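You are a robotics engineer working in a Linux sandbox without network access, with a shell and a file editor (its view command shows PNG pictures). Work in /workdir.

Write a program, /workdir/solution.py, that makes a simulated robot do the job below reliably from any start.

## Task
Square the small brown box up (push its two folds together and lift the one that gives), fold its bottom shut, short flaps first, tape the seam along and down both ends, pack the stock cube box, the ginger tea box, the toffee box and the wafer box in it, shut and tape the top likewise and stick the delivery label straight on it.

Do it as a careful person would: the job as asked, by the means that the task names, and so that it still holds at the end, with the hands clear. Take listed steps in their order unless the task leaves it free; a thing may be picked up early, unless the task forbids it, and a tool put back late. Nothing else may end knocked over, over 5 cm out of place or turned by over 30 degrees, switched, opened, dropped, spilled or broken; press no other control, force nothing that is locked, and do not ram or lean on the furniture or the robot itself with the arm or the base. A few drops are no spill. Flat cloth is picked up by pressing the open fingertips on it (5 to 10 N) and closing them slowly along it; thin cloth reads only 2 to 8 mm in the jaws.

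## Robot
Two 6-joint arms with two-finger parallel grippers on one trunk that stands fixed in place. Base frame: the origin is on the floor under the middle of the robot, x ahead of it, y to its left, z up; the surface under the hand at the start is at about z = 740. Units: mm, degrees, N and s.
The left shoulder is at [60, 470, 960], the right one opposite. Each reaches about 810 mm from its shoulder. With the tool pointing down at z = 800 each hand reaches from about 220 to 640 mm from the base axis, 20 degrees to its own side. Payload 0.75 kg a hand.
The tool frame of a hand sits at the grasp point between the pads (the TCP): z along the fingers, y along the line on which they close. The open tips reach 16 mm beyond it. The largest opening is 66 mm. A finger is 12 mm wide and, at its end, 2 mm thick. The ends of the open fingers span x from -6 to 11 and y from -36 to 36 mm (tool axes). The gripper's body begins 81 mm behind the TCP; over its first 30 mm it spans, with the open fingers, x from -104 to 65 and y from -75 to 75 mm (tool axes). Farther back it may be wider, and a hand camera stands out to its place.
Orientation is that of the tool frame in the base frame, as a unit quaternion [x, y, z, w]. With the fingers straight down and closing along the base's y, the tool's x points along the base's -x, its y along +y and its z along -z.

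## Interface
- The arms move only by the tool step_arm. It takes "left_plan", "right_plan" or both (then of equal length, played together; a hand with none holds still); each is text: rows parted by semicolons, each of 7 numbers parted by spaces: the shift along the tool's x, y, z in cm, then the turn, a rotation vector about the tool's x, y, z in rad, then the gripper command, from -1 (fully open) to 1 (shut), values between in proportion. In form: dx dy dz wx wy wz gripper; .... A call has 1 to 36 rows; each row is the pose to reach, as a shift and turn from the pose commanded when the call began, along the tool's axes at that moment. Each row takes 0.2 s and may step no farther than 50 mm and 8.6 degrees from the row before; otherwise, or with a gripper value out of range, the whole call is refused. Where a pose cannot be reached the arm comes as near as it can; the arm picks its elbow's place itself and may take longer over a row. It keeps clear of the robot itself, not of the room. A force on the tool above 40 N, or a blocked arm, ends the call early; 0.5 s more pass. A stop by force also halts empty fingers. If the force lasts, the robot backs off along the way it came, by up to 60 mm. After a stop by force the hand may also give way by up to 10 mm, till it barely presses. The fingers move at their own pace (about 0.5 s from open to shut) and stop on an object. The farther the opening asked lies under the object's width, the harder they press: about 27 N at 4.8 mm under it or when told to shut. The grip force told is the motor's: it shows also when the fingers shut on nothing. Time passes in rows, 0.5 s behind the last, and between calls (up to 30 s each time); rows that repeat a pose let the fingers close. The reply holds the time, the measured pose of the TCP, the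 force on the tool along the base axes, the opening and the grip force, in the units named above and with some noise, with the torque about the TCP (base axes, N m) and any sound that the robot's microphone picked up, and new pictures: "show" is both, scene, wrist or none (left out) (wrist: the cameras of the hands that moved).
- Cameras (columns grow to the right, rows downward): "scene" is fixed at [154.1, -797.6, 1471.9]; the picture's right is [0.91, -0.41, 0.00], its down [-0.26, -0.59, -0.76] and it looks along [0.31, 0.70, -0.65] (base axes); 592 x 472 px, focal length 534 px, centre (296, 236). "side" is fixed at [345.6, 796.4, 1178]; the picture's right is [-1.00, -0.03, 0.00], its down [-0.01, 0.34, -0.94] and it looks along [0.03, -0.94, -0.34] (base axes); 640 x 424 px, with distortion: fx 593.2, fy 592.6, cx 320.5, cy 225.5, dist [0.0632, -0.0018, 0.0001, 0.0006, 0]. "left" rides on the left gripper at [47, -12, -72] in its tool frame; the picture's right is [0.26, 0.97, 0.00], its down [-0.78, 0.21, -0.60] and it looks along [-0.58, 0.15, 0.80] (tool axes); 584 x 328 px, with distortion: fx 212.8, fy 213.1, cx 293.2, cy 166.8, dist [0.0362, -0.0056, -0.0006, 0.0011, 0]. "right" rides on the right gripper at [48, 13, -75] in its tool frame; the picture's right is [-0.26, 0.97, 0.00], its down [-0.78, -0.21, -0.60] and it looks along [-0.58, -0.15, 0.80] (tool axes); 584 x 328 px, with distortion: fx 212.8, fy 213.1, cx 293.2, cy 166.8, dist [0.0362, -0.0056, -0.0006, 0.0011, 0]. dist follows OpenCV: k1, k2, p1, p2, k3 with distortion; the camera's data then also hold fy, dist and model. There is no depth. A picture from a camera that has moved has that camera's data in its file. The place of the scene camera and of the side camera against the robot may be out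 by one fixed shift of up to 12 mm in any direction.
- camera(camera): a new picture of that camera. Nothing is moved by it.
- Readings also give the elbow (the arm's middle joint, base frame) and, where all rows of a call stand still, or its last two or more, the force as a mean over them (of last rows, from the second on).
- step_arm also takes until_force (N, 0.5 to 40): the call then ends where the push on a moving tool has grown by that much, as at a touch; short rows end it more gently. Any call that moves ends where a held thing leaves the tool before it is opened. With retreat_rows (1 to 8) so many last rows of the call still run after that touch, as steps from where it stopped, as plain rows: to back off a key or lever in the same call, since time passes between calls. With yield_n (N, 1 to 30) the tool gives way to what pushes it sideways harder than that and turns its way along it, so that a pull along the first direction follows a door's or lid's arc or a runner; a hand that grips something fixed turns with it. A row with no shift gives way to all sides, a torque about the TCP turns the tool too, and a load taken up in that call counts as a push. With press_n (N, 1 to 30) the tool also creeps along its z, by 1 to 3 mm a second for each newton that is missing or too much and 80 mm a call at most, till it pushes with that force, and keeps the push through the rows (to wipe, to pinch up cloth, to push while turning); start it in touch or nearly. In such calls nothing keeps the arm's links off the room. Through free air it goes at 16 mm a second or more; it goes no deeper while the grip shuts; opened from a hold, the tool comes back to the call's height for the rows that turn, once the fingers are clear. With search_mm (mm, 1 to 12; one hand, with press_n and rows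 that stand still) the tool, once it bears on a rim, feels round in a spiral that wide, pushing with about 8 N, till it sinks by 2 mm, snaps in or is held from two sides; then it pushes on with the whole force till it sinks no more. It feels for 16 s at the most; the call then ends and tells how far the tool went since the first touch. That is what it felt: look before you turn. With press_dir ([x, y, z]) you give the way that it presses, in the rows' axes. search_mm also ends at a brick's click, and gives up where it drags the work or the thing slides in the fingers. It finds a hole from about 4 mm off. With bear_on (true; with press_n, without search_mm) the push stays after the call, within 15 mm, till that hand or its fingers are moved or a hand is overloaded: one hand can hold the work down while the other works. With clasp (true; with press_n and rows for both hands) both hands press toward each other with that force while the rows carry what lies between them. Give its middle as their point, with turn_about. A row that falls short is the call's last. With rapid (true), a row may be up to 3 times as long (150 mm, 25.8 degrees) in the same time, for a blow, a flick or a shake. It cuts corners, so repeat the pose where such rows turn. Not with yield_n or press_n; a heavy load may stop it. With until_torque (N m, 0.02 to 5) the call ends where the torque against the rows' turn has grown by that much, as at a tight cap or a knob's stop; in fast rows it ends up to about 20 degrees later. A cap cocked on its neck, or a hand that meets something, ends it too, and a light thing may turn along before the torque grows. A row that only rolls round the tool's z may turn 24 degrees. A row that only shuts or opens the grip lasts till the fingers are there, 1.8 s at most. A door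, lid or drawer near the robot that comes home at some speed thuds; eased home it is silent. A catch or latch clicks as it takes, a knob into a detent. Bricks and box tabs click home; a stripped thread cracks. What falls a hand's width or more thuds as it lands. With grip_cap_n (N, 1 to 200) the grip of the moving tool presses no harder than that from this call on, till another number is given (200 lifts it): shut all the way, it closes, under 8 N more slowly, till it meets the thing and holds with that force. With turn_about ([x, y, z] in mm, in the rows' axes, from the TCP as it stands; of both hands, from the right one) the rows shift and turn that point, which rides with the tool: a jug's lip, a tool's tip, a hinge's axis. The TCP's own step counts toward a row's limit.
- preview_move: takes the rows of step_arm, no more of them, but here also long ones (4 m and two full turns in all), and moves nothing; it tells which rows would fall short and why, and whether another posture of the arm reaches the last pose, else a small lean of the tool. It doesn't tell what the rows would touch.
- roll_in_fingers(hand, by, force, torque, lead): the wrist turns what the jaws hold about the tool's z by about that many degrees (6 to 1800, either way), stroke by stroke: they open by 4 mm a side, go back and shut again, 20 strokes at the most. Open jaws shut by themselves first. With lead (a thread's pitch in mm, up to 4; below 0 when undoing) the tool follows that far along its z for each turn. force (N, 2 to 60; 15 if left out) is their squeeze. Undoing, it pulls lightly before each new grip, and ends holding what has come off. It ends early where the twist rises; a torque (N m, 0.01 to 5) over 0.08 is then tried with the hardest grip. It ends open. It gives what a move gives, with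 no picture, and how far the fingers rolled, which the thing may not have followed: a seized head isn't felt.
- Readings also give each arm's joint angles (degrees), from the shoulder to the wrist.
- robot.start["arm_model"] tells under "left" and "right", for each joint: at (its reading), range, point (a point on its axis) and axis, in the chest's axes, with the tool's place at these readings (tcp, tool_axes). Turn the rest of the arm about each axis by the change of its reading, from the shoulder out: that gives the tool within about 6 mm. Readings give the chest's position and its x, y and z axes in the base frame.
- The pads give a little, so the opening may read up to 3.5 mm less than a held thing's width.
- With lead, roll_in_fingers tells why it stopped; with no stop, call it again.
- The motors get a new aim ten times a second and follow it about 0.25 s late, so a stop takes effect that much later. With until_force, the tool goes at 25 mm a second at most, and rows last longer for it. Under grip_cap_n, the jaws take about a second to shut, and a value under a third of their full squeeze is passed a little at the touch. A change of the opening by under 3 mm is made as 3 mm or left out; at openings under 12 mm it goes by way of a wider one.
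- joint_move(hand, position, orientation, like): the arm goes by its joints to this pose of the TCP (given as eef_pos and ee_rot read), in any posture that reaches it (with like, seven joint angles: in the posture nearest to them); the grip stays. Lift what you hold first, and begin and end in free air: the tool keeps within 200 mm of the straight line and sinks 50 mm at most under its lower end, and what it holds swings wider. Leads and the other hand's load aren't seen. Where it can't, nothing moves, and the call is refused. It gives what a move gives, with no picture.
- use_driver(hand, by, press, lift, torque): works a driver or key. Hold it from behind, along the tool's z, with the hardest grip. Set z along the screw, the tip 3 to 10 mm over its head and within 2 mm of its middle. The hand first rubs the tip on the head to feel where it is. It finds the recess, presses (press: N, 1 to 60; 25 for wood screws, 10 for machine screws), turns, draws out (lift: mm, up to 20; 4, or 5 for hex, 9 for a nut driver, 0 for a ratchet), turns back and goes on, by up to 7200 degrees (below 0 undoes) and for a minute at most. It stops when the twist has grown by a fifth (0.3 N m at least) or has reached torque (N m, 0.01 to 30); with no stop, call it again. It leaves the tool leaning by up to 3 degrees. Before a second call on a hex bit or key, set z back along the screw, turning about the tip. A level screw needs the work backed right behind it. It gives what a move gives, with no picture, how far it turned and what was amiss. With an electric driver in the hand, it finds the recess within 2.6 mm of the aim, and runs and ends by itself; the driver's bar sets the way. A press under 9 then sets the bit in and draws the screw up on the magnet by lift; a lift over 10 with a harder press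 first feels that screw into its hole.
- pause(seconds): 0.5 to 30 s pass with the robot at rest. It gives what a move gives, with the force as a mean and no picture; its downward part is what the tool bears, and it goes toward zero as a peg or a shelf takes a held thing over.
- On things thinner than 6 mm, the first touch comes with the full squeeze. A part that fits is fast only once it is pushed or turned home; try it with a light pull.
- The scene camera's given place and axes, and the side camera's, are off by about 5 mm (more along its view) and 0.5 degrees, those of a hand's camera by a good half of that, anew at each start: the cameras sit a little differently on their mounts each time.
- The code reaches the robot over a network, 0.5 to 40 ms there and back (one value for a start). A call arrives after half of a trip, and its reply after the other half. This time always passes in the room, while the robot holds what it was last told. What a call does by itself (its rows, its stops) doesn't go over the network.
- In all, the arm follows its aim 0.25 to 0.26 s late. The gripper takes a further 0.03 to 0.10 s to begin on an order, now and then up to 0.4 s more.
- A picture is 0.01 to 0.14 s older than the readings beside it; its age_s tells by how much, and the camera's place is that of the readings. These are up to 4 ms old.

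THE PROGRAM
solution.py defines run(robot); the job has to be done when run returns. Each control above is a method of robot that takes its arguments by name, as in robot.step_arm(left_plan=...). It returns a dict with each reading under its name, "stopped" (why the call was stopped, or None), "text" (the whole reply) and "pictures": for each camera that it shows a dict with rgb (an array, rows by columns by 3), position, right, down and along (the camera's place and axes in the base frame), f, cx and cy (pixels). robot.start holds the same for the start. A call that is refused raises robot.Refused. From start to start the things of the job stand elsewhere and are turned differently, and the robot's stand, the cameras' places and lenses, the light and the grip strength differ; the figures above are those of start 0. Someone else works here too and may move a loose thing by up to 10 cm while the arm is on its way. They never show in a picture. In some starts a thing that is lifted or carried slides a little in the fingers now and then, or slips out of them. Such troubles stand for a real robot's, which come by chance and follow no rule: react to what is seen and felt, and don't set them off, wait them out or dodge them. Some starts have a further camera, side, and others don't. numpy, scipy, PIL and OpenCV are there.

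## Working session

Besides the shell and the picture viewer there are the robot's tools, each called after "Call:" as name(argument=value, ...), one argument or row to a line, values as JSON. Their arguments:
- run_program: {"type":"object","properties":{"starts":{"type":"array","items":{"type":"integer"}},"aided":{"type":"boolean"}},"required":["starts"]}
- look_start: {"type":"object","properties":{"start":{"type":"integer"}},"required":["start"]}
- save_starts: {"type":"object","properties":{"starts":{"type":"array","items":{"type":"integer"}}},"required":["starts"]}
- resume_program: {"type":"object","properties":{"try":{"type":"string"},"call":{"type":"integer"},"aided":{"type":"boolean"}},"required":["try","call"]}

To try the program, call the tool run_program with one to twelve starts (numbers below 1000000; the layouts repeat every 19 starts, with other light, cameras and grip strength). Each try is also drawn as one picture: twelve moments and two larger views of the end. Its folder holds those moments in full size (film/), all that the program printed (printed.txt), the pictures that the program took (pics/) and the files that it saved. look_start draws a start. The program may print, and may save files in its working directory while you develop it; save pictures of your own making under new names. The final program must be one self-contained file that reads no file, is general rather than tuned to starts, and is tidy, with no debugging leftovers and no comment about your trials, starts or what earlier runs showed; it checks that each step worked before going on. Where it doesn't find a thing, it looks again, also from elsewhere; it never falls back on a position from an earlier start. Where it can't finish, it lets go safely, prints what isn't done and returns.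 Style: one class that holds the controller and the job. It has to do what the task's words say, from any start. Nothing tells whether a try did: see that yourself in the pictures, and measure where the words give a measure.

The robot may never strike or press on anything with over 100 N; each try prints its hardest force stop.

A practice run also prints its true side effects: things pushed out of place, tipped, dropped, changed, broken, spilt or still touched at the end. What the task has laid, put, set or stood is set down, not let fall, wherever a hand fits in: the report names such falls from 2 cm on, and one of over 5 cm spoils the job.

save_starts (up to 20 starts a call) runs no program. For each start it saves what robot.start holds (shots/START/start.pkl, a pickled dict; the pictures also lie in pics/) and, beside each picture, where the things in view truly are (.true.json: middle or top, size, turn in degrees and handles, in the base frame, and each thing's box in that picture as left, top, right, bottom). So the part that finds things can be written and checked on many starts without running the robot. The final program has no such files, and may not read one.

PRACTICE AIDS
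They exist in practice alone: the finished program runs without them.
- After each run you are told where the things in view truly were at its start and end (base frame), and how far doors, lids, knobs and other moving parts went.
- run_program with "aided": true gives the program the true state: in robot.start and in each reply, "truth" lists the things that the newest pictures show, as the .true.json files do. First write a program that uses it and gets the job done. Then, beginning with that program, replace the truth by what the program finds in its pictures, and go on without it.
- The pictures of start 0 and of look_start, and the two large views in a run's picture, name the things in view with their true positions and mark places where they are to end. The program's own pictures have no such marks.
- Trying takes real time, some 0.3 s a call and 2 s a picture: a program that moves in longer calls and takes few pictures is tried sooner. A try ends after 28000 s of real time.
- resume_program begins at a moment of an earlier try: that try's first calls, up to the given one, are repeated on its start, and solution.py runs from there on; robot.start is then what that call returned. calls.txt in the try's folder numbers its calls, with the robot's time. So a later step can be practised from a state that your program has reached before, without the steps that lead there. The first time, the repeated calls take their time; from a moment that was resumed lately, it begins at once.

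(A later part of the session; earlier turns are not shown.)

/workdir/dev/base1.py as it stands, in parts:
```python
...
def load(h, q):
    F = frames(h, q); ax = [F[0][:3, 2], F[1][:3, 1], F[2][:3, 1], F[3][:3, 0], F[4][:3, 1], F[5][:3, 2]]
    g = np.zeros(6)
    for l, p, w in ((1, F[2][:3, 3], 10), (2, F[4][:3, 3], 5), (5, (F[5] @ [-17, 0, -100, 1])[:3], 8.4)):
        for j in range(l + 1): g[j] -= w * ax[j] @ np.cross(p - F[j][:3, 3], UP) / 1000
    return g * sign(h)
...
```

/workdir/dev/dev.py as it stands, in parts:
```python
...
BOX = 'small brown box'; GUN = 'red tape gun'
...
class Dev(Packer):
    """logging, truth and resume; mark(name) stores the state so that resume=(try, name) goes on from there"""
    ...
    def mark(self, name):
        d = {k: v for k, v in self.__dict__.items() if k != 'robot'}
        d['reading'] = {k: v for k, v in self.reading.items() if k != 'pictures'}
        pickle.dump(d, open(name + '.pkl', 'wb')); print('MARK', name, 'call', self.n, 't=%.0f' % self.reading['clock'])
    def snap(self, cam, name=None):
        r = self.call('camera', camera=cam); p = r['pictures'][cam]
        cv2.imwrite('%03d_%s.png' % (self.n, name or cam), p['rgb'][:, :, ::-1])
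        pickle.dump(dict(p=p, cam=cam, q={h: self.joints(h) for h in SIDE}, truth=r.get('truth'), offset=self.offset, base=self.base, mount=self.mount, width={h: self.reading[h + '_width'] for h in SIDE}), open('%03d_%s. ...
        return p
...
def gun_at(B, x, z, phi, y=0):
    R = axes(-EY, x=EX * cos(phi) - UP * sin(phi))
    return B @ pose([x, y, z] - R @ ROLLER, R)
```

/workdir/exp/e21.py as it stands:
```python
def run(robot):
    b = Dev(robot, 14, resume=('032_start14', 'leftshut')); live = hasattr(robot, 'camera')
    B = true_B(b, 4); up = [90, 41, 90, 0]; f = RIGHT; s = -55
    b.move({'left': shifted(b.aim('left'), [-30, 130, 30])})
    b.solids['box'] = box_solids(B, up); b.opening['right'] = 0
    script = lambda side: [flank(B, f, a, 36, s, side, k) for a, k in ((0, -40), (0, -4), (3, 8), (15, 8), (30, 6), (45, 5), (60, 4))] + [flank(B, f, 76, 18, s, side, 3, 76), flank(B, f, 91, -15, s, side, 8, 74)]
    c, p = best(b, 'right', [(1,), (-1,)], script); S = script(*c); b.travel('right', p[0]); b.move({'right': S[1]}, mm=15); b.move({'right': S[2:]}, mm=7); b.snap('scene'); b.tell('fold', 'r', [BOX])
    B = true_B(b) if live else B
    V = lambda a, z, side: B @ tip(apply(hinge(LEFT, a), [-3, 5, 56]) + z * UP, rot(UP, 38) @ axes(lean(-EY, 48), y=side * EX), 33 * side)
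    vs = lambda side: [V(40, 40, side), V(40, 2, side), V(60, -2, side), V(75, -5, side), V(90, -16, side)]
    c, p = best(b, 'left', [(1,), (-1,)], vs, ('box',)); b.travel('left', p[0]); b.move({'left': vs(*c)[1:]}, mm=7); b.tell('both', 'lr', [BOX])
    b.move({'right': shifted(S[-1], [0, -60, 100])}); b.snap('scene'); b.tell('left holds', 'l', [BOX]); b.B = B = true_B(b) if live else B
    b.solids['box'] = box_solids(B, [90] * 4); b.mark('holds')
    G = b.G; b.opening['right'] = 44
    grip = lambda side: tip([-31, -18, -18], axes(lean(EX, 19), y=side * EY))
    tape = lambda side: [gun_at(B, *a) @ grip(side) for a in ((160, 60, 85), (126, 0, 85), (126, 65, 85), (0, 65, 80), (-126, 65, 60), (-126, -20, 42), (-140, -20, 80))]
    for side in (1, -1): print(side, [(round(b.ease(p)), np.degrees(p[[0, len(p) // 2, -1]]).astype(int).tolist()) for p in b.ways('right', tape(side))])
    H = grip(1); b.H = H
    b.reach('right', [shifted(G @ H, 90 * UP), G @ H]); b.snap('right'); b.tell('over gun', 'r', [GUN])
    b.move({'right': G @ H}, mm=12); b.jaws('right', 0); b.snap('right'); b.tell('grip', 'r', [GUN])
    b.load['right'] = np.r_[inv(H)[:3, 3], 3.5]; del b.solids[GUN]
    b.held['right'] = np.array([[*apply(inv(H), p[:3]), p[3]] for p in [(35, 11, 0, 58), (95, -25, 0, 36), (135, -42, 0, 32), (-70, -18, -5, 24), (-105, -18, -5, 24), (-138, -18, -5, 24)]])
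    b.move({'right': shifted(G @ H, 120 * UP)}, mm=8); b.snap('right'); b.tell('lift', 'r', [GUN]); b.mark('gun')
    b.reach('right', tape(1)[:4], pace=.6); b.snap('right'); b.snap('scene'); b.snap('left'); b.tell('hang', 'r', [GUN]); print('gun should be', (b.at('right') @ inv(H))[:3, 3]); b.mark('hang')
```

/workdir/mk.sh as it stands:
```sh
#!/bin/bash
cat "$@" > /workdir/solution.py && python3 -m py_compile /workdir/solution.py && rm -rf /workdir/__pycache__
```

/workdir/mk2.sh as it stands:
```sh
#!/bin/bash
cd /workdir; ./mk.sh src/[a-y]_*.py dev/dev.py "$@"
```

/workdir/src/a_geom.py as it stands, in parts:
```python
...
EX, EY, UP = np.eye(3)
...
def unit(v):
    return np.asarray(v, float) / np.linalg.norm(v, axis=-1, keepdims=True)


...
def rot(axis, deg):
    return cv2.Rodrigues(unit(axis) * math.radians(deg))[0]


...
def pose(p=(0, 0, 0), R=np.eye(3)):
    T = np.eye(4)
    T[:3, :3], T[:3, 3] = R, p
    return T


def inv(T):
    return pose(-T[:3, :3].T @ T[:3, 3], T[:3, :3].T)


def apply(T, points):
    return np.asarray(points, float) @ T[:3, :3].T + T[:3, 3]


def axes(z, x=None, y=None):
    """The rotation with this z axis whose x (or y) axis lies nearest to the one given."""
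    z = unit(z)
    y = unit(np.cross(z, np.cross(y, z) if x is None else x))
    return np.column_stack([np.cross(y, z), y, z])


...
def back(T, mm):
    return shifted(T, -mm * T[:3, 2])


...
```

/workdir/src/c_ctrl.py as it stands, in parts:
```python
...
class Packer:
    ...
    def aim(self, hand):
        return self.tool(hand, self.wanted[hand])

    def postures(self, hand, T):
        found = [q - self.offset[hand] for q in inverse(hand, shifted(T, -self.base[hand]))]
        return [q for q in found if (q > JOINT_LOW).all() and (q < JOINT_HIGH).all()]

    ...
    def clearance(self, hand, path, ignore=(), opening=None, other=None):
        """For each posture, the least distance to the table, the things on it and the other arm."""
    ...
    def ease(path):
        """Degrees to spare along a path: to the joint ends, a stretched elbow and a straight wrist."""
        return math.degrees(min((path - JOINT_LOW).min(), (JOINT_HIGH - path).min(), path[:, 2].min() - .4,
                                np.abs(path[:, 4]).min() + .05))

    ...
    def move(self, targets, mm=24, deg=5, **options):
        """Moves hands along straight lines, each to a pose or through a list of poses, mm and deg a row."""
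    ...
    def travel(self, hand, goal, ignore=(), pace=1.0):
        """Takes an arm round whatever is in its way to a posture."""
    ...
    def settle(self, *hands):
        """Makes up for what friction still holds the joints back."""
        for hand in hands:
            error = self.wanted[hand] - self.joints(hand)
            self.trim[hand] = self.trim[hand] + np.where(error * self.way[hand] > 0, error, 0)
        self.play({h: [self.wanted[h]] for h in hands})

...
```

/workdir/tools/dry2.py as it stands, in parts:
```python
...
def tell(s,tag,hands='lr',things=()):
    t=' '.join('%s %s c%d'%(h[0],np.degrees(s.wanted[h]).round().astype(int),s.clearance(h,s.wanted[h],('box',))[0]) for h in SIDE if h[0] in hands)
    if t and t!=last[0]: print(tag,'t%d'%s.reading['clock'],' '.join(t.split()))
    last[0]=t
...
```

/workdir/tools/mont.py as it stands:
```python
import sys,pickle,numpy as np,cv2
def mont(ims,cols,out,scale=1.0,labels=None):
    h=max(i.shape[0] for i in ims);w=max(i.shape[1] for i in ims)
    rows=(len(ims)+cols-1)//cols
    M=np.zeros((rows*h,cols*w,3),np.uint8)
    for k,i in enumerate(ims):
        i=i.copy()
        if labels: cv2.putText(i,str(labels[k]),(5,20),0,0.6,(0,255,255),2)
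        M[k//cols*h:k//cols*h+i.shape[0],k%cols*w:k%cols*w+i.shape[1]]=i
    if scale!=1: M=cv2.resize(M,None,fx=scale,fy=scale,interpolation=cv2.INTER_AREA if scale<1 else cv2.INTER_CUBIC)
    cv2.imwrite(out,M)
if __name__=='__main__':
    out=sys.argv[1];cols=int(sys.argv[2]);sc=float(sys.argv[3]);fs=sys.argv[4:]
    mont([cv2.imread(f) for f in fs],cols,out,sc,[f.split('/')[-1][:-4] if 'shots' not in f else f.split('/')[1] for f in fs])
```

```bash
cd /workdir && ls runs/003_start4 | head -50; cat tools/crop.py tools/gunv.py; cat tools/pnp.py; ls view
```

```text
002_gun_top.png
004_gun_top2.png
006_gun_top3.png
008_gun_a.png
010_gun_a2.png
012_gun_top.png
014_gun_b.png
016_gun_b2.png
018_gun_top.png
020_board.png
021_scene.png
023_label2.png
025_label3.png
calls.txt
film
film.png
log.pkl
pics
printed.txt
solution.py
# crop.py cols half scale files...: crops round the projected point (default the work place) using the .pk camera
import sys,pickle,numpy as np,cv2,os
sys.path.insert(0,'/workdir/tools')
from mont import mont
cols,half,sc=int(sys.argv[1]),int(sys.argv[2]),float(sys.argv[3]);P=np.array(eval(os.environ.get('P','385,-150,900')));ims=[]
for f in sys.argv[4:]:
    p=pickle.load(open(f[:-4]+'.pk','rb'))['p'];d=P-p['position'];z=d@p['along'];u=int(p['cx']+p['f']*(d@p['right'])/z);v=int(p['cy']+p['f']*(d@p['down'])/z)
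    im=np.pad(p['rgb'][:,:,::-1],((400,400),(400,400),(0,0)))[400+v-half:400+v+half,400+u-half:400+u+half]
    ims.append(cv2.resize((255*(im/255.)**.75).astype(np.uint8),None,fx=sc,fy=sc,interpolation=cv2.INTER_CUBIC))
mont(ims,cols,'/workdir/view/a.png',labels=[os.path.basename(f)[:-4] for f in sys.argv[4:]])
import sys; sys.path.insert(0,'tools')
from pnp import *
exec(open('dev/base1.py').read())
def truecam(l,h,s):
    c=CAL[s][h];q=np.radians(np.delete(l['state'][h+'_joint angles'],2));C0=campose(l['r']['pictures'][h]);q=ik(h,C0@inv(CAM[h]),q)
    return shifted(fk(h,q+np.radians(c[0])),c[1])@pose(c[2][:3])@CAM[h]@pose([0,0,0],Rot.from_rotvec(c[2][3:],degrees=True).as_matrix())
def rectify(p,C,T,xr,yr,s,step=20,gam=.7):
    a,b=np.meshgrid(np.arange(xr[0],xr[1],1/s),np.arange(yr[1],yr[0],-1/s));P=np.stack([a,b,0*a],-1)
    u=proj(p,C,tf(T,P.reshape(-1,3))).reshape(a.shape+(2,)).astype(np.float32)
    im=cv2.remap((255*(p['rgb'][:,:,::-1]/255.)**gam).astype(np.uint8),u[...,0],u[...,1],cv2.INTER_CUBIC)
    for g in range(-1000,1001,step):
        x=int((g-xr[0])*s);y=int((yr[1]-g)*s)
        if 0<=x<im.shape[1]: im[::4,x]=(0,255,0);cv2.putText(im,str(g),(x-10,im.shape[0]-4),0,.4,(0,0,255))
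        if 0<=y<im.shape[0]: im[y,::4]=(0,255,0);cv2.putText(im,str(g),(0,y+4),0,.4,(0,0,255))
    return im
if __name__=='__main__':
    L=pickle.load(open('runs/003_start4/log.pkl','rb'));ims=[]
    for n,z in ((4,794),(6,794),(4,784),(2,742)):
        l=L[n];ims.append(rectify(l['r']['pictures']['right'],truecam(l,'right',4),pose([417,-492,z]),(-170,170),(-80,80),2.6))
    mont(ims,2,'view/a.png')
import sys,pickle; sys.path.insert(0,'dev'); sys.path.insert(0,'tools')
from lib0 import *
from scipy.optimize import least_squares
from scipy.ndimage import map_coordinates
from mont import mont
np.set_printoptions(precision=2,suppress=True,linewidth=170)
def campose(p): return pose(p['position'],ortho(np.column_stack([p['right'],p['down'],p['along']])))
def proj(p,C,X):
    P=(np.atleast_2d(X)-C[:3,3])@C[:3,:3]; z=np.maximum(P[:,2],5); x=P[:,0]/z;y=P[:,1]/z
    k1,k2,p1,p2,_=p.get('dist',[0]*5); r=np.minimum(x*x+y*y,4); s=1+k1*r+k2*r*r
    return np.c_[p['f']*(x*s+2*p1*x*y+p2*(r+2*x*x))+p['cx']-.5,p.get('fy',p['f'])*(y*s+p1*(r+2*y*y)+2*p2*x*y)+p['cy']-.5]
def rays(p,C,uv):
    K=np.array([[p['f'],0,p['cx']-.5],[0,p.get('fy',p['f']),p['cy']-.5],[0,0,1]])
    x=cv2.undistortPoints(np.array(uv,float).reshape(-1,1,2),K,np.array(p.get('dist',[0.]*5),float)).reshape(-1,2)
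    return np.c_[x,np.ones(len(x))]@C[:3,:3].T
def onz(p,C,uv,z):
    d=rays(p,C,uv);return C[:3,3]+d*((z-C[2,3])/d[:,2])[:,None]
def bump(C,x): return pose(C[:3,3]+x[:3],Rot.from_rotvec(x[3:]/300).as_matrix()@C[:3,:3])
def flat_edges(d):
    x0,x1,a,b,x2,x3=d
    E=[([x0,a,7.2],[x0,52,7.2]),([x0,-52,7.2],[x0,-a,7.2]),([x0+8,-a,7.4],[146,-a,12.2]),([154,-b,12.5],[x1,-b,12.5]),([x1,-b,12.5],[x1,-53,12.5]),([x1,53,12.5],[x1,b,12.5]),([x3,-47,12.5],[x3,47,12.5]),([x1,b,12.5],[154,b,12.5]),([146,a,12.2],[x0+8,a,7.4])]
    P=[];D=[];I=[]
    for k,((A,B),n) in enumerate(zip(E,[8,8,16,24,8,8,10,24,16])):
        A,B=np.array(A),np.array(B);s=(np.arange(n)+.7)/(n+.4)
        P.append(A+s[:,None]*(B-A));D.append(np.tile(unit(B-A),(n,1)));I+= [k]*n
    return np.vstack(P),np.vstack(D),np.array(I)
D0=np.array([1,368,124,128,0,370.])
def tf(T,P): return np.asarray(P)@T[:3,:3].T+T[:3,3]
def search(p,C,P,Dv,feat,free,w):
    u=proj(p,C,P);t=proj(p,C,P+Dv)-u;t/=np.linalg.norm(t,axis=1)[:,None];n=np.c_[-t[:,1],t[:,0]]
    s=np.arange(-w-1,w+1.01,.5);U=u[:,None]+s[None,:,None]*n[:,None]
    f=map_coordinates(feat,[U[...,1],U[...,0]],order=1);ok=map_coordinates(free,[U[...,1],U[...,0]],order=0)>0
    g=(f[:,:-2]-f[:,2:])*(ok[:,:-2]&ok[:,2:]);k=g[:,1:-1].argmax(1)+1;i=np.arange(len(P))
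    a,b,c=g[i,k-1],g[i,k],g[i,k+1];off=s[k+1]+.5*np.clip(.5*(a-c)/(a-2*b+c-1e-9),-1,1)
    good=(b>12)&ok[:,len(s)//2]&(a>0)&(c>0)
    return u+off[:,None]*n,n,good
def fingers(ims):
    I=np.array(ims).max(3);m=np.percentile(I,60,axis=0)<75
    m[:95]=0
    return m
def flatpose(L):
    T={}
    for l in L:
        for t in l['r'].get('truth') or []: T.setdefault(t['name'],t)
    loc={'':(110,0),' left wall':(75,0),' back wall':(260,0),' right wall':(295,0),' left top flap':(75,85),' left bottom flap':(75,-85),' right top flap':(295,85),' right bottom flap':(295,-85),' front top flap':(110,88.7),' front bottom flap':(110,-88.7),' back top flap':(260,88.7),' back bottom flap':(260,-88.7)}
    A=np.array([v for k,v in loc.items() if 'small brown box'+k in T]);B=np.array([T['small brown box'+k]['centre'][:2] for k in loc if 'small brown box'+k in T])
    a=A-A.mean(0);b=B-B.mean(0);y=math.atan2((a[:,0]*b[:,1]-a[:,1]*b[:,0]).sum(),(a*b).sum())
    return pose(np.r_[B.mean(0)-rz(y)[:2,:2]@A.mean(0),740],rz(y)),T
if __name__=='__main__':
  out={}
  for run in sys.argv[1:]:
    L=pickle.load(open(f'runs/{run}/log.pkl','rb'));B,T=flatpose(L);P,Dv,I=flat_edges(D0);P=tf(B,P);Dv=Dv@B[:3,:3].T
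    for h in SIDE:
        V=[(a,l) for a,l in zip(L[:-1],L[1:]) if l['what']=='cam' and l['name']==h][:40]
        m=fingers([l['r']['pictures'][h]['rgb'] for a,l in V]);free=1-cv2.dilate(m.astype(np.uint8),np.ones((9,9)));free[:2]=0;free[-2:]=0;free[:,:2]=0;free[:,-2:]=0
        cv2.imwrite(f'view/mask_{run}_{h}.png',m.astype(np.uint8)*255)
        res=[];ims=[]
        for a,l in V:
            p=l['r']['pictures'][h];C0=campose(p);C=C0.copy();im=p['rgb'].astype(np.float32)
            for w,sg in [(40,2),(30,1.5),(15,1),(6,.7),(3,.5),(2,.5)]:
                feat=cv2.GaussianBlur(np.clip(im[...,0]-im[...,2],10,70)*3 if w>4 else im[...,0]-.5*im[...,2],(0,0),sg)
                u,n,g=search(p,C,P,Dv,feat,free,w)
                f=lambda x:np.r_[((proj(p,bump(C,x),P[g])-u[g])*n[g]).sum(1),x*(.15 if w>10 else .01)]
                s=least_squares(f,np.zeros(6),loss='soft_l1' if w>20 else 'cauchy',f_scale=max(w/10,.4));C=bump(C,s.x)
            r=s.fun[:-6];inl=abs(r)<1;gi=np.where(g)[0][inl]
            q=np.radians(np.delete(a['r'][h+'_joint angles'],2))
            res.append(dict(q=q,qc=ik(h,a['cmd'][h],q),C0=C0,C=C,idx=gi,u=u[gi],n=n[gi],rms=r[inl].std(),frac=inl.mean(),p={k:v for k,v in p.items() if k!='rgb'},k=l['n']))
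            v=p['rgb'][:,:,::-1].copy()
            for x in proj(p,C0,P): cv2.circle(v,tuple(np.clip(x,-99,999).round().astype(int)),1,(0,0,255),-1)
            for x in proj(p,C,P): cv2.circle(v,tuple(np.clip(x,-99,999).round().astype(int)),1,(0,255,0),-1)
            ims.append(v)
        print(run,h,[(len(r['idx']),round(float(r['rms']),2)) for r in res][:14],np.array([r['frac'] for r in res]).round(1))
        out[run,h]=dict(B=B,views=res)
  mont(ims[:9],3,'view/a.png');pickle.dump(out,open('view/pnp.pkl','wb'))
a.png
b.png
cal.pkl
mask_004_start14_left.png
mask_004_start14_right.png
mask_004_start4_left.png
mask_004_start4_right.png
mask_004_start9_left.png
mask_004_start9_right.png
pnp.pkl
s1.png
s2.png
```

```bash
cd /workdir && python3 tools/gunv.py
```

```text
(no output)
```

View /workdir/view/a.png

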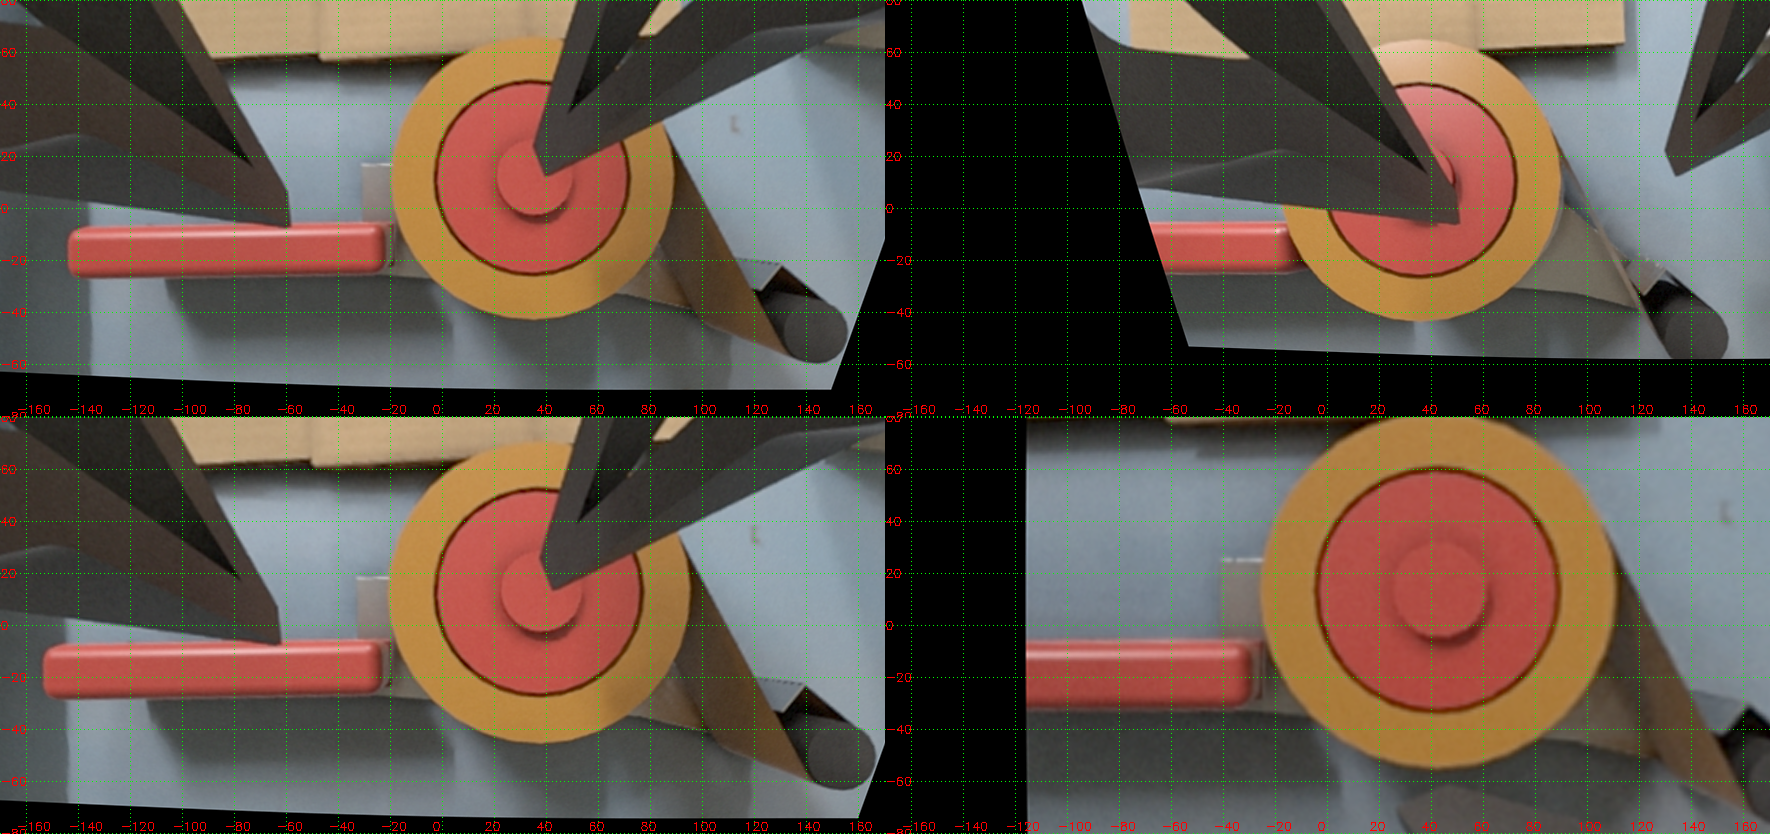

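```bash
cd /workdir && sed -i 's/H = grip(1); b.H = H/H = grip(-1); b.H = H/; s/b.reach(.right., tape(1)\[:4\]/b.reach("right", tape(-1)[:6]/' exp/e21.py && ./mk2.sh exp/e21.py && python3 tools/dry2.py 14
```

```text
B [ 383.5 -148.1  866.4] yaw -2.9 z [-0.   0.  57.3]
right (-1,) 18 [  43   30   55  -27  115 -139] [  33   18   91   13   59 -148]
fold t151 r [ 33 19 91 14 60 -148] c172
left (1,) 27 [ 65  32  63 -11  36  17] [ 66  41  66 -19  25  26]
both t163 l [ 66 42 66 -19 25 26] c36 r [ 33 19 91 14 60 -148] c36
left holds t165 l [ 66 42 66 -19 25 26] c97
1 []
-1 [(12, [[14, 27, 66, -108, -72, 88], [63, -33, 145, -66, -15, 29], [42, -18, 142, -77, -42, 48]])]
over gun t176 r [-12 -2 139 16 24 146] c45
grip t179 r [-12 16 141 59 7 102] c-16
lift t183 r [-12 -7 137 13 31 150] c91
hang t196 r [ 15 28 67 -109 -72 88] c128
gun should be [ 579.8 -157.8 1071.1]
cpu 0.2
```

Call:
resume_program(
  try="032_start14",
  call=61,
  aided=true,
)

```text
start 14: the program ran to its end; ended at 197 s after 23 calls; force stops 0; side effects: order carton back bottom is still touched; order carton front bottom is still touched; order gun is still touched; picture: runs/033_start14/film.png
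truly, at the start (base frame, mm): small brown box middle [390.0, -75.0, 742.0], turned -90.0 degrees; stock cube box middle [315.0, 94.0, 755.0], turned -118.0 degrees; small brown box inside top [345.0, -75.0, 818.0], turned -90.0 degrees; ginger tea box middle [398.0, 232.0, 760.0], turned 8.0 degrees; toffee box middle [455.0, 147.0, 756.0], turned -86.0 degrees; wafer box middle [436.0, 321.0, 759.0], turned 7.0 degrees; delivery label middle [545.0, 180.0, 815.0], turned -90.0 degrees; label feeder middle [571.0, 180.0, 777.0], turned -90.0 degrees; small brown box left bottom flap middle [305.0, -40.0, 748.0], turned to 0.0 degrees (shut 90.0, open 0.0); small brown box front bottom flap middle [301.0, -75.0, 742.0], turned to 0.0 degrees (shut 90.0, open 0.0); small brown box left wall middle [390.0, -40.0, 748.0], turned to 2.0 degrees (shut 90.0, open 0.0); small brown box back bottom flap middle [301.0, -225.0, 751.0], turned to 0.0 degrees (shut 90.0, open 0.0); small brown box back wall middle [390.0, -225.0, 751.0], turned to 178.0 degrees (shut 90.0, open 0.0); small brown box right bottom flap middle [305.0, -260.0, 744.0], turned to -0.0 degrees (shut 90.0, open 0.0); small brown box left top flap middle [475.0, -40.0, 748.0], turned to 0.0 degrees (shut 90.0, open 0.0); small brown box front top flap middle [479.0, -75.0, 742.0], turned to 0.0 degrees (shut 90.0, open 0.0)
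truly, at the end (base frame, mm): small brown box middle [387.0, -67.0, 866.0], turned 178.0 degrees; stock cube box middle [315.0, 94.0, 755.0], turned -118.0 degrees; small brown box inside top [384.0, -143.0, 911.0], turned 178.0 degrees; ginger tea box middle [398.0, 232.0, 760.0], turned 8.0 degrees; toffee box middle [455.0, 147.0, 756.0], turned -86.0 degrees; wafer box middle [436.0, 321.0, 759.0], turned 7.0 degrees; delivery label middle [545.0, 180.0, 815.0], turned -90.0 degrees; small brown box front bottom flap middle [386.0, -105.0, 917.0], turned to 90.0 degrees (shut 90.0, open 0.0); small brown box right bottom flap middle [311.0, -140.0, 913.0], turned to 89.7 degrees (shut 90.0, open 0.0); small brown box back bottom flap middle [383.0, -182.0, 917.0], turned to 90.0 degrees (shut 90.0, open 0.0); red tape gun middle [576.0, -154.0, 1060.0], turned 4.0 degrees; small brown box left bottom flap middle [458.0, -147.0, 913.0], turned to 89.7 degrees (shut 90.0, open 0.0); small brown box right wall middle [272.0, -139.0, 866.0], turned to 90.0 degrees (shut 90.0, open 0.0); small brown box back wall middle [381.0, -220.0, 866.0], turned to 90.0 degrees (shut 90.0, open 0.0); small brown box right top flap middle [272.0, -139.0, 782.0], turned to 0.0 degrees (shut 90.0, open 0.0); small brown box back top flap middle [381.0, -220.0, 778.0], turned to 0.7 degrees (shut 90.0, open 0.0)
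truly, parts that move: small brown box left bottom flap turns from 90 (shut) to 0 (open) degrees: 0 at the start, 0 to 121.6 on the way, 89.7 at the end; small brown box front bottom flap turns from 90 (shut) to 0 (open) degrees: 0 at the start, -0.4 to 90 on the way, 90 at the end; small brown box left wall turns from 90 (shut) to 0 (open) degrees: 2 at the start, 2 to 90 on the way, 90 at the end; small brown box back bottom flap turns from 90 (shut) to 0 (open) degrees: 0 at the start, -4.9 to 90.1 on the way, 90 at the end; small brown box back wall turns from 90 (shut) to 0 (open) degrees: 178 at the start, 90 to 178 on the way, 90 at the end; small brown box right bottom flap turns from 90 (shut) to 0 (open) degrees: -0 at the start, -0 to 131.4 on the way, 89.7 at the end; small brown box left top flap turns from 90 (shut) to 0 (open) degrees: 0 at the start, 0 to 0 on the way, -0 at the end; small brown box front top flap turns from 90 (shut) to 0 (open) degrees: 0 at the start, -1.6 to 7.7 on the way, 0.1 at the end
B [ 383.5 -148.1  866.4] yaw -2.9 z [-0.   0.  57.3]
right (-1,) 18 [  43   30   55  -27  115 -139] [  33   18   91   13   59 -148]
67 fold t=152 | R [ 435 -177 935] e[0 2 6] F[3 1 7] w0.0 | bbf 90 btf -1 bw 90 fbf 39 ftf 2 lbf 90 rbf 90 rw 90 | small [387 -64 866] y177 t90 []
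B [ 384.  -140.6  866.3] yaw -2.6 z [-0.  -0.  57.3]
left (1,) 27 [ 64  31  66 -12  35  17] [ 66  40  68 -19  24  27]
69 both t=163 | L [ 358 -134 936] e[ 1 -3 19] F[ 0 -2 9] w65.9 | R [ 435 -178 935] e[0 1 6] F[2 1 6] w0.0 | bbf 90 bw 90 fbf 90 ftf 1 lbf 90 rbf 90 rw 90 | small [387 -65 866] y178 t90 []
71 left holds t=164 | L [ 358 -134 935] e[ 1 -3 18] F[ 0 -2 9] w65.9 | bbf 90 btf 1 bw 90 fbf 90 lbf 90 rbf 90 rw 90 | small [387 -67 866] y178 t90 []
B [ 384.  -143.5  866.4] yaw -2.3 z [-0.   0.  57.3]
MARK holds call 71 t=164
1 []
-1 [(13, [[15, 28, 65, -108, -72, 89], [63, -33, 144, -67, -16, 29], [42, -17, 142, -77, -42, 48]])]
74 over gun t=176 | R [ 379 -511 854] e[ 0 -1 -1] F[ 4 0 -2] w43.8 | bbf 90 btf 1 bw 90 fbf 90 lbf 90 rbf 90 rw 90 | red t [ 414 -486 769] y10 t0 [ 325 -519 769]
77 grip t=179 | R [ 376 -512 765] e[-3 -2 0] F[-2 2 9] w21.8 | bbf 90 btf 1 bw 90 fbf 90 lbf 90 rbf 90 rw 90 | red t [ 414 -490 769] y11 t0 [ 326 -525 769]
79 lift t=183 | R [ 376 -512 880] e[-3 -2 -5] F[ 1 0 -8] w21.8 | bbf 90 btf 1 bw 90 fbf 90 lbf 90 rbf 90 rw 90 | red t [ 415 -490 884] y10 t1 [ 326 -523 886]
MARK gun call 79 t=183
84 hang t=196 | R [ 558 -147 1100] e[-1 0 -8] F[-6 -2 -5] w21.8 | bbf 90 btf 1 bw 90 fbf 90 lbf 90 rbf 90 rw 90 | red t [ 576 -154 1060] y4 t90 [ 552 -154 1152]
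gun should be [ 578.4 -152.1 1063.1]
MARK hang call 84 t=196
```

```bash
cd /workdir && ls runs/033_start14/*.png && cat tools/mont.py && python3 - <<'E'
import sys;sys.path.insert(0,'tools')
from mont import mont
import cv2,glob
f=sorted(glob.glob('runs/033_start14/0[78]*.png'))
mont([cv2.imread(x) for x in f if x[-14:-11] in () or any(k in x for k in('074','077','082','083','084'))],3,'view/a.png')
E
```

```text
runs/033_start14/067_scene.png
runs/033_start14/071_scene.png
runs/033_start14/074_right.png
runs/033_start14/077_right.png
runs/033_start14/079_right.png
runs/033_start14/082_right.png
runs/033_start14/083_scene.png
runs/033_start14/084_left.png
runs/033_start14/film.png
import sys,pickle,numpy as np,cv2
def mont(ims,cols,out,scale=1.0,labels=None):
    h=max(i.shape[0] for i in ims);w=max(i.shape[1] for i in ims)
    rows=(len(ims)+cols-1)//cols
    M=np.zeros((rows*h,cols*w,3),np.uint8)
    for k,i in enumerate(ims):
        i=i.copy()
        if labels: cv2.putText(i,str(labels[k]),(5,20),0,0.6,(0,255,255),2)
        M[k//cols*h:k//cols*h+i.shape[0],k%cols*w:k%cols*w+i.shape[1]]=i
    if scale!=1: M=cv2.resize(M,None,fx=scale,fy=scale,interpolation=cv2.INTER_AREA if scale<1 else cv2.INTER_CUBIC)
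    cv2.imwrite(out,M)
if __name__=='__main__':
    out=sys.argv[1];cols=int(sys.argv[2]);sc=float(sys.argv[3]);fs=sys.argv[4:]
    mont([cv2.imread(f) for f in fs],cols,out,sc,[f.split('/')[-1][:-4] if 'shots' not in f else f.split('/')[1] for f in fs])
```

View /workdir/view/a.png

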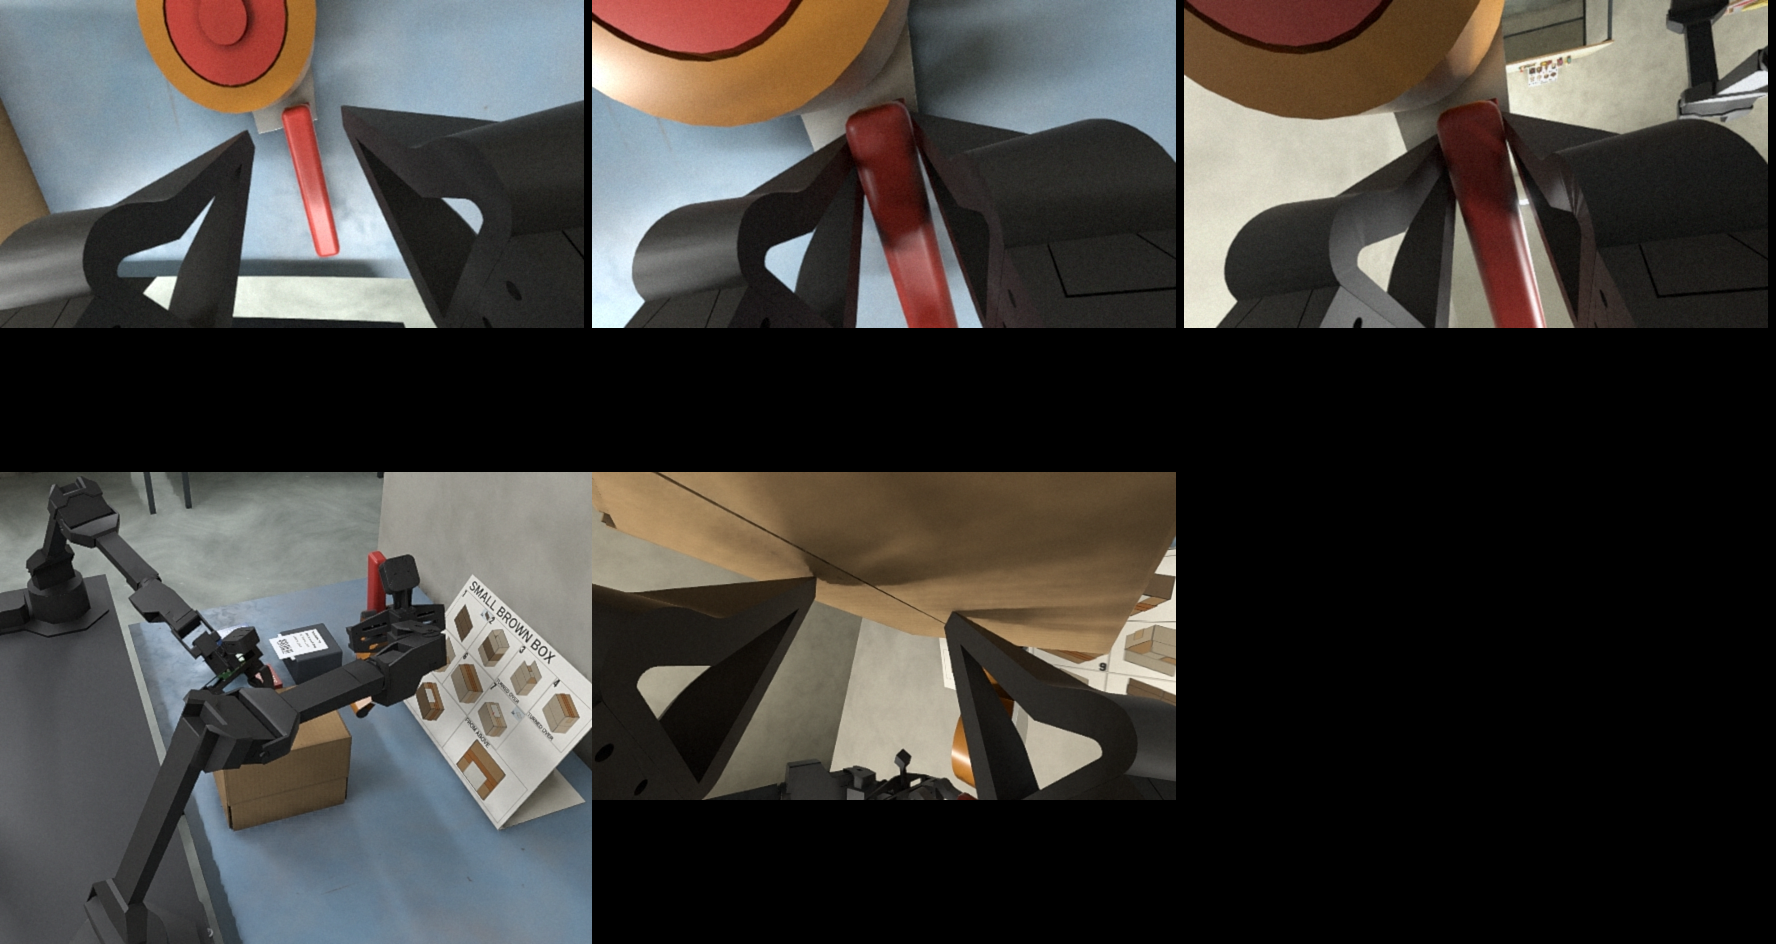

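```bash
cd /workdir && python3 -c "
import pickle;print(pickle.load(open('shots/14/start.pkl','rb'))['pictures'].keys())" && cat > exp/e22.py <<'E'
def lookat(b, h, point, dirs, dists=(170, 220)):
    out = []
    for d in dirs:
        for r in dists:
            for roll in range(0, 360, 30):
                z = unit(d); C = pose(point - r * z, rot(z, roll) @ axes(z, x=[.3, .2, 1]) @ rot(EX, -16)); T = C @ inv(b.mount[h])
                for q in b.postures(h, T): out.append((min(b.clearance(h, q)[0], 50) + min(b.ease(q[None]), 15) - 5 * np.abs(q - b.wanted[h]).sum(), q))
    sc, q = max(out, key=lambda o: o[0]); print('look', round(sc), np.degrees(q).astype(int)); b.travel(h, q); b.snap(h)
def run(robot):
    b = Dev(robot, 14, resume=('033_start14', 'hang')); live = hasattr(robot, 'camera')
    B, H = b.B, b.H; b.load['right'][3] = 4.5
    g = lambda *a: gun_at(B, *a) @ H
    b.move({'right': [g(150, 10, 85), g(138, -5, 85)]}, mm=12); b.settle('right'); b.tell('near wall', 'r', [GUN, BOX])
    for x in (128, 122, 116):
        b.move({'right': g(x, -5, 85)}, mm=3); b.tell('press', 'r', [GUN, BOX])
    b.mark('pressed')
    for x, z in ((118, 20), (120, 48), (118, 58), (105, 60), (75, 60), (45, 60)):
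        b.move({'right': g(x, z, 85)}, mm=5); b.tell('roll %d %d' % (x, z), 'r', [GUN, BOX])
        if z == 48 or x == 45: b.snap('scene')
    b.mark('half')
    b.move({'left': back(b.aim('left'), 120)}); b.tell('left off', 'r', [GUN, BOX])
    lookat(b, 'left', apply(B, [100, 0, 50]), [(-.5, -1, -.5), (-.3, -1, -.5)]); b.snap('scene'); b.tell('look', 'r', [GUN, BOX])
    print([n for n in b.truth if not n.startswith(BOX)])
E
./mk2.sh exp/e22.py && python3 tools/dry2.py 14
```

```text
dict_keys(['scene', 'right', 'left', 'side'])
near wall t199 r [ 16 27 81 -103 -68 75] c95
press t200 r [ 17 25 84 -103 -67 74] c95
press t201 r [ 17 24 85 -102 -67 73] c95
press t202 r [ 17 23 87 -102 -66 73] c90
roll 118 20 t204 r [ 17 22 84 -104 -67 77] c86
roll 120 48 t205 r [ 17 21 80 -106 -69 82] c87
roll 118 58 t206 r [ 17 20 79 -107 -69 84] c87
roll 105 60 t208 r [ 18 18 82 -106 -68 83] c75
roll 75 60 t209 r [ 19 13 90 -105 -66 81] c47
roll 45 60 t211 r [ 21 7 97 -104 -64 79] c21
left off t213 r [ 21 7 97 -104 -64 79] c109
look 39 [33 48 65 94 55 94]
look t220 r [ 21 7 97 -104 -64 79] c65
['stock cube box', 'ginger tea box', 'toffee box', 'wafer box', 'delivery label', 'label feeder', 'red tape gun', 'leaflet']
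cpu 0.1
```

Call:
resume_program(
  try="033_start14",
  call=84,
  aided=true,
)

```text
start 14: the program ran to its end; ended at 222 s after 17 calls; force stops 0; side effects: order gun is still touched; picture: runs/034_start14/film.png
truly, at the start (base frame, mm): small brown box middle [390.0, -75.0, 742.0], turned -90.0 degrees; stock cube box middle [315.0, 94.0, 755.0], turned -118.0 degrees; small brown box inside top [345.0, -75.0, 818.0], turned -90.0 degrees; ginger tea box middle [398.0, 232.0, 760.0], turned 8.0 degrees; toffee box middle [455.0, 147.0, 756.0], turned -86.0 degrees; wafer box middle [436.0, 321.0, 759.0], turned 7.0 degrees; delivery label middle [545.0, 180.0, 815.0], turned -90.0 degrees; label feeder middle [571.0, 180.0, 777.0], turned -90.0 degrees; small brown box left bottom flap middle [305.0, -40.0, 748.0], turned to 0.0 degrees (shut 90.0, open 0.0); small brown box front bottom flap middle [301.0, -75.0, 742.0], turned to 0.0 degrees (shut 90.0, open 0.0); small brown box left wall middle [390.0, -40.0, 748.0], turned to 2.0 degrees (shut 90.0, open 0.0); small brown box back bottom flap middle [301.0, -225.0, 751.0], turned to 0.0 degrees (shut 90.0, open 0.0); small brown box back wall middle [390.0, -225.0, 751.0], turned to 178.0 degrees (shut 90.0, open 0.0); small brown box right bottom flap middle [305.0, -260.0, 744.0], turned to -0.0 degrees (shut 90.0, open 0.0); small brown box left top flap middle [475.0, -40.0, 748.0], turned to 0.0 degrees (shut 90.0, open 0.0); small brown box front top flap middle [479.0, -75.0, 742.0], turned to 0.0 degrees (shut 90.0, open 0.0)
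truly, at the end (base frame, mm): small brown box middle [387.0, -66.0, 866.0], turned 177.0 degrees; stock cube box middle [315.0, 94.0, 755.0], turned -118.0 degrees; small brown box inside top [384.0, -143.0, 911.0], turned 177.0 degrees; ginger tea box middle [398.0, 232.0, 760.0], turned 8.0 degrees; wafer box middle [436.0, 321.0, 759.0], turned 7.0 degrees; red tape gun middle [460.0, -148.0, 1077.0], turned 14.0 degrees; small brown box left bottom flap middle [457.0, -146.0, 913.0], turned to 89.8 degrees (shut 90.0, open 0.0); small brown box front bottom flap middle [385.0, -104.0, 917.0], turned to 90.1 degrees (shut 90.0, open 0.0); small brown box left wall middle [496.0, -148.0, 866.0], turned to 90.0 degrees (shut 90.0, open 0.0); small brown box back bottom flap middle [382.0, -182.0, 917.0], turned to 90.1 degrees (shut 90.0, open 0.0); small brown box left top flap middle [496.0, -148.0, 782.0], turned to -0.0 degrees (shut 90.0, open 0.0); small brown box front top flap middle [387.0, -66.0, 778.0], turned to 0.2 degrees (shut 90.0, open 0.0); small brown box right bottom flap middle [310.0, -140.0, 913.0], turned to 89.8 degrees (shut 90.0, open 0.0); small brown box back wall middle [380.0, -220.0, 866.0], turned to 90.0 degrees (shut 90.0, open 0.0); small brown box right wall middle [272.0, -138.0, 866.0], turned to 90.0 degrees (shut 90.0, open 0.0); label feeder middle [571.0, 180.0, 777.0], turned -90.0 degrees
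truly, parts that move: small brown box left bottom flap turns from 90 (shut) to 0 (open) degrees: 0 at the start, 0 to 89.8 on the way, 89.8 at the end; small brown box front bottom flap turns from 90 (shut) to 0 (open) degrees: 0 at the start, 0 to 90.1 on the way, 90.1 at the end; small brown box left wall turns from 90 (shut) to 0 (open) degrees: 2 at the start, 2 to 90 on the way, 90 at the end; small brown box back bottom flap turns from 90 (shut) to 0 (open) degrees: 0 at the start, 0 to 90.1 on the way, 90.1 at the end; small brown box back wall turns from 90 (shut) to 0 (open) degrees: 178 at the start, 90 to 178 on the way, 90 at the end; small brown box right bottom flap turns from 90 (shut) to 0 (open) degrees: -0 at the start, -0 to 89.8 on the way, 89.8 at the end; small brown box left top flap turns from 90 (shut) to 0 (open) degrees: 0 at the start, 0 to 0 on the way, -0 at the end; small brown box front top flap turns from 90 (shut) to 0 (open) degrees: 0 at the start, 0 to 1.9 on the way, 0.2 at the end
86 near wall t=199 | R [ 535 -145 1044] e[-2 1 1] F[ 6 2 -5] w21.8 | bbf 90 fbf 90 lbf 90 lw 90 rbf 90 | red t [ 554 -151 1005] y9 t91 [ 529 -152 1096] | small [387 -67 866] y178 t90 []
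87 press t=201 | R [ 527 -145 1045] e[0 1 2] F[ 7 2 -4] w21.8 | bbf 90 fbf 90 lbf 90 lw 90 rbf 90 | red t [ 546 -151 1005] y8 t91 [ 519 -152 1096] | small [387 -67 866] y178 t90 []
88 press t=202 | R [ 523 -147 1046] e[ 1 -1 3] F[10 3 -4] w21.8 | bbf 90 fbf 90 lbf 90 lw 90 rbf 90 | red t [ 543 -153 1006] y5 t91 [ 514 -153 1097] | small [387 -67 866] y178 t90 []
89 press t=203 | R [ 519 -148 1046] e[ 4 -3 3] F[10 2 -5] w21.8 | bbf 90 fbf 90 lbf 90 lw 90 rbf 90 | red t [ 540 -154 1008] y4 t91 [ 510 -154 1098] | small [387 -67 866] y178 t90 []
MARK pressed call 89 t=203
90 roll 118 20 t=205 | R [ 519 -147 1070] e[ 2 -2 2] F[ 4 0 -8] w21.8 | bbf 90 fbf 90 lbf 90 lw 90 rbf 90 | red t [ 540 -153 1031] y5 t91 [ 509 -154 1122] | small [387 -67 866] y178 t90 []
91 roll 120 48 t=207 | R [ 521 -148 1097] e[ 2 -3 1] F[ 5 0 -7] w21.8 | bbf 90 fbf 90 lbf 90 lw 90 rbf 90 | red t [ 541 -154 1058] y7 t91 [ 511 -155 1149] | small [387 -67 866] y178 t90 []
93 roll 118 58 t=208 | R [ 517 -147 1111] e[ 0 -2 5] F[ 2 1 -5] w21.8 | bbf 90 fbf 90 lbf 90 lw 90 rbf 90 | red t [ 536 -152 1071] y11 t91 [ 508 -154 1163] | small [387 -67 866] y178 t90 []
  > 94 heard: rip
94 roll 105 60 t=209 | R [ 501 -143 1117] e[-3 1 9] F[6 2 0] w21.8 | bbf 90 fbf 90 lbf 90 lw 90 rbf 90 | red t [ 521 -149 1078] y12 t92 [ 492 -151 1168] | small [387 -67 866] y178 t90 []
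  > 95 heard: rip
95 roll 75 60 t=211 | R [ 473 -143 1117] e[-1 1 9] F[6 2 0] w21.8 | bbf 90 fbf 90 lbf 90 lw 90 rbf 90 | red t [ 493 -149 1077] y13 t92 [ 465 -151 1168] | small [387 -67 866] y178 t90 []
96 roll 45 60 t=213 | R [ 442 -142 1117] e[-3 1 9] F[ 5 3 -1] w21.8 | bbf 90 fbf 90 lbf 90 lw 90 rbf 90 | red t [ 461 -148 1077] y14 t92 [ 433 -149 1168] | small [387 -67 866] y178 t90 []
MARK half call 97 t=213
98 left off t=214 | R [ 441 -142 1117] e[-3 0 9] F[4 2 0] w21.8 | bbf 90 btf 1 fbf 90 lbf 90 lw 90 rbf 90 | red t [ 460 -148 1077] y14 t92 [ 433 -150 1168] | small [387 -66 866] y177 t90 []
look 39 [33 48 65 94 55 94]
101 look t=222 | R [ 441 -142 1117] e[-3 0 9] F[6 1 0] w21.8 | bbf 90 fbf 90 lbf 90 lw 90 rbf 90 | red t [ 460 -148 1077] y14 t92 [ 433 -150 1168] | small [387 -66 866] y177 t90 []
['stock cube box', 'ginger tea box', 'toffee box', 'wafer box', 'delivery label', 'label feeder', 'red tape gun', 'leaflet']
```

```bash
cd /workdir && ls runs/034_start14/*.png && P=480,-148,920 python3 tools/crop.py 3 90 3 runs/034_start14/092_scene.png runs/034_start14/100_left.png runs/034_start14/101_scene.png
```

```text
runs/034_start14/092_scene.png
runs/034_start14/097_scene.png
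runs/034_start14/100_left.png
runs/034_start14/101_scene.png
runs/034_start14/film.png
```

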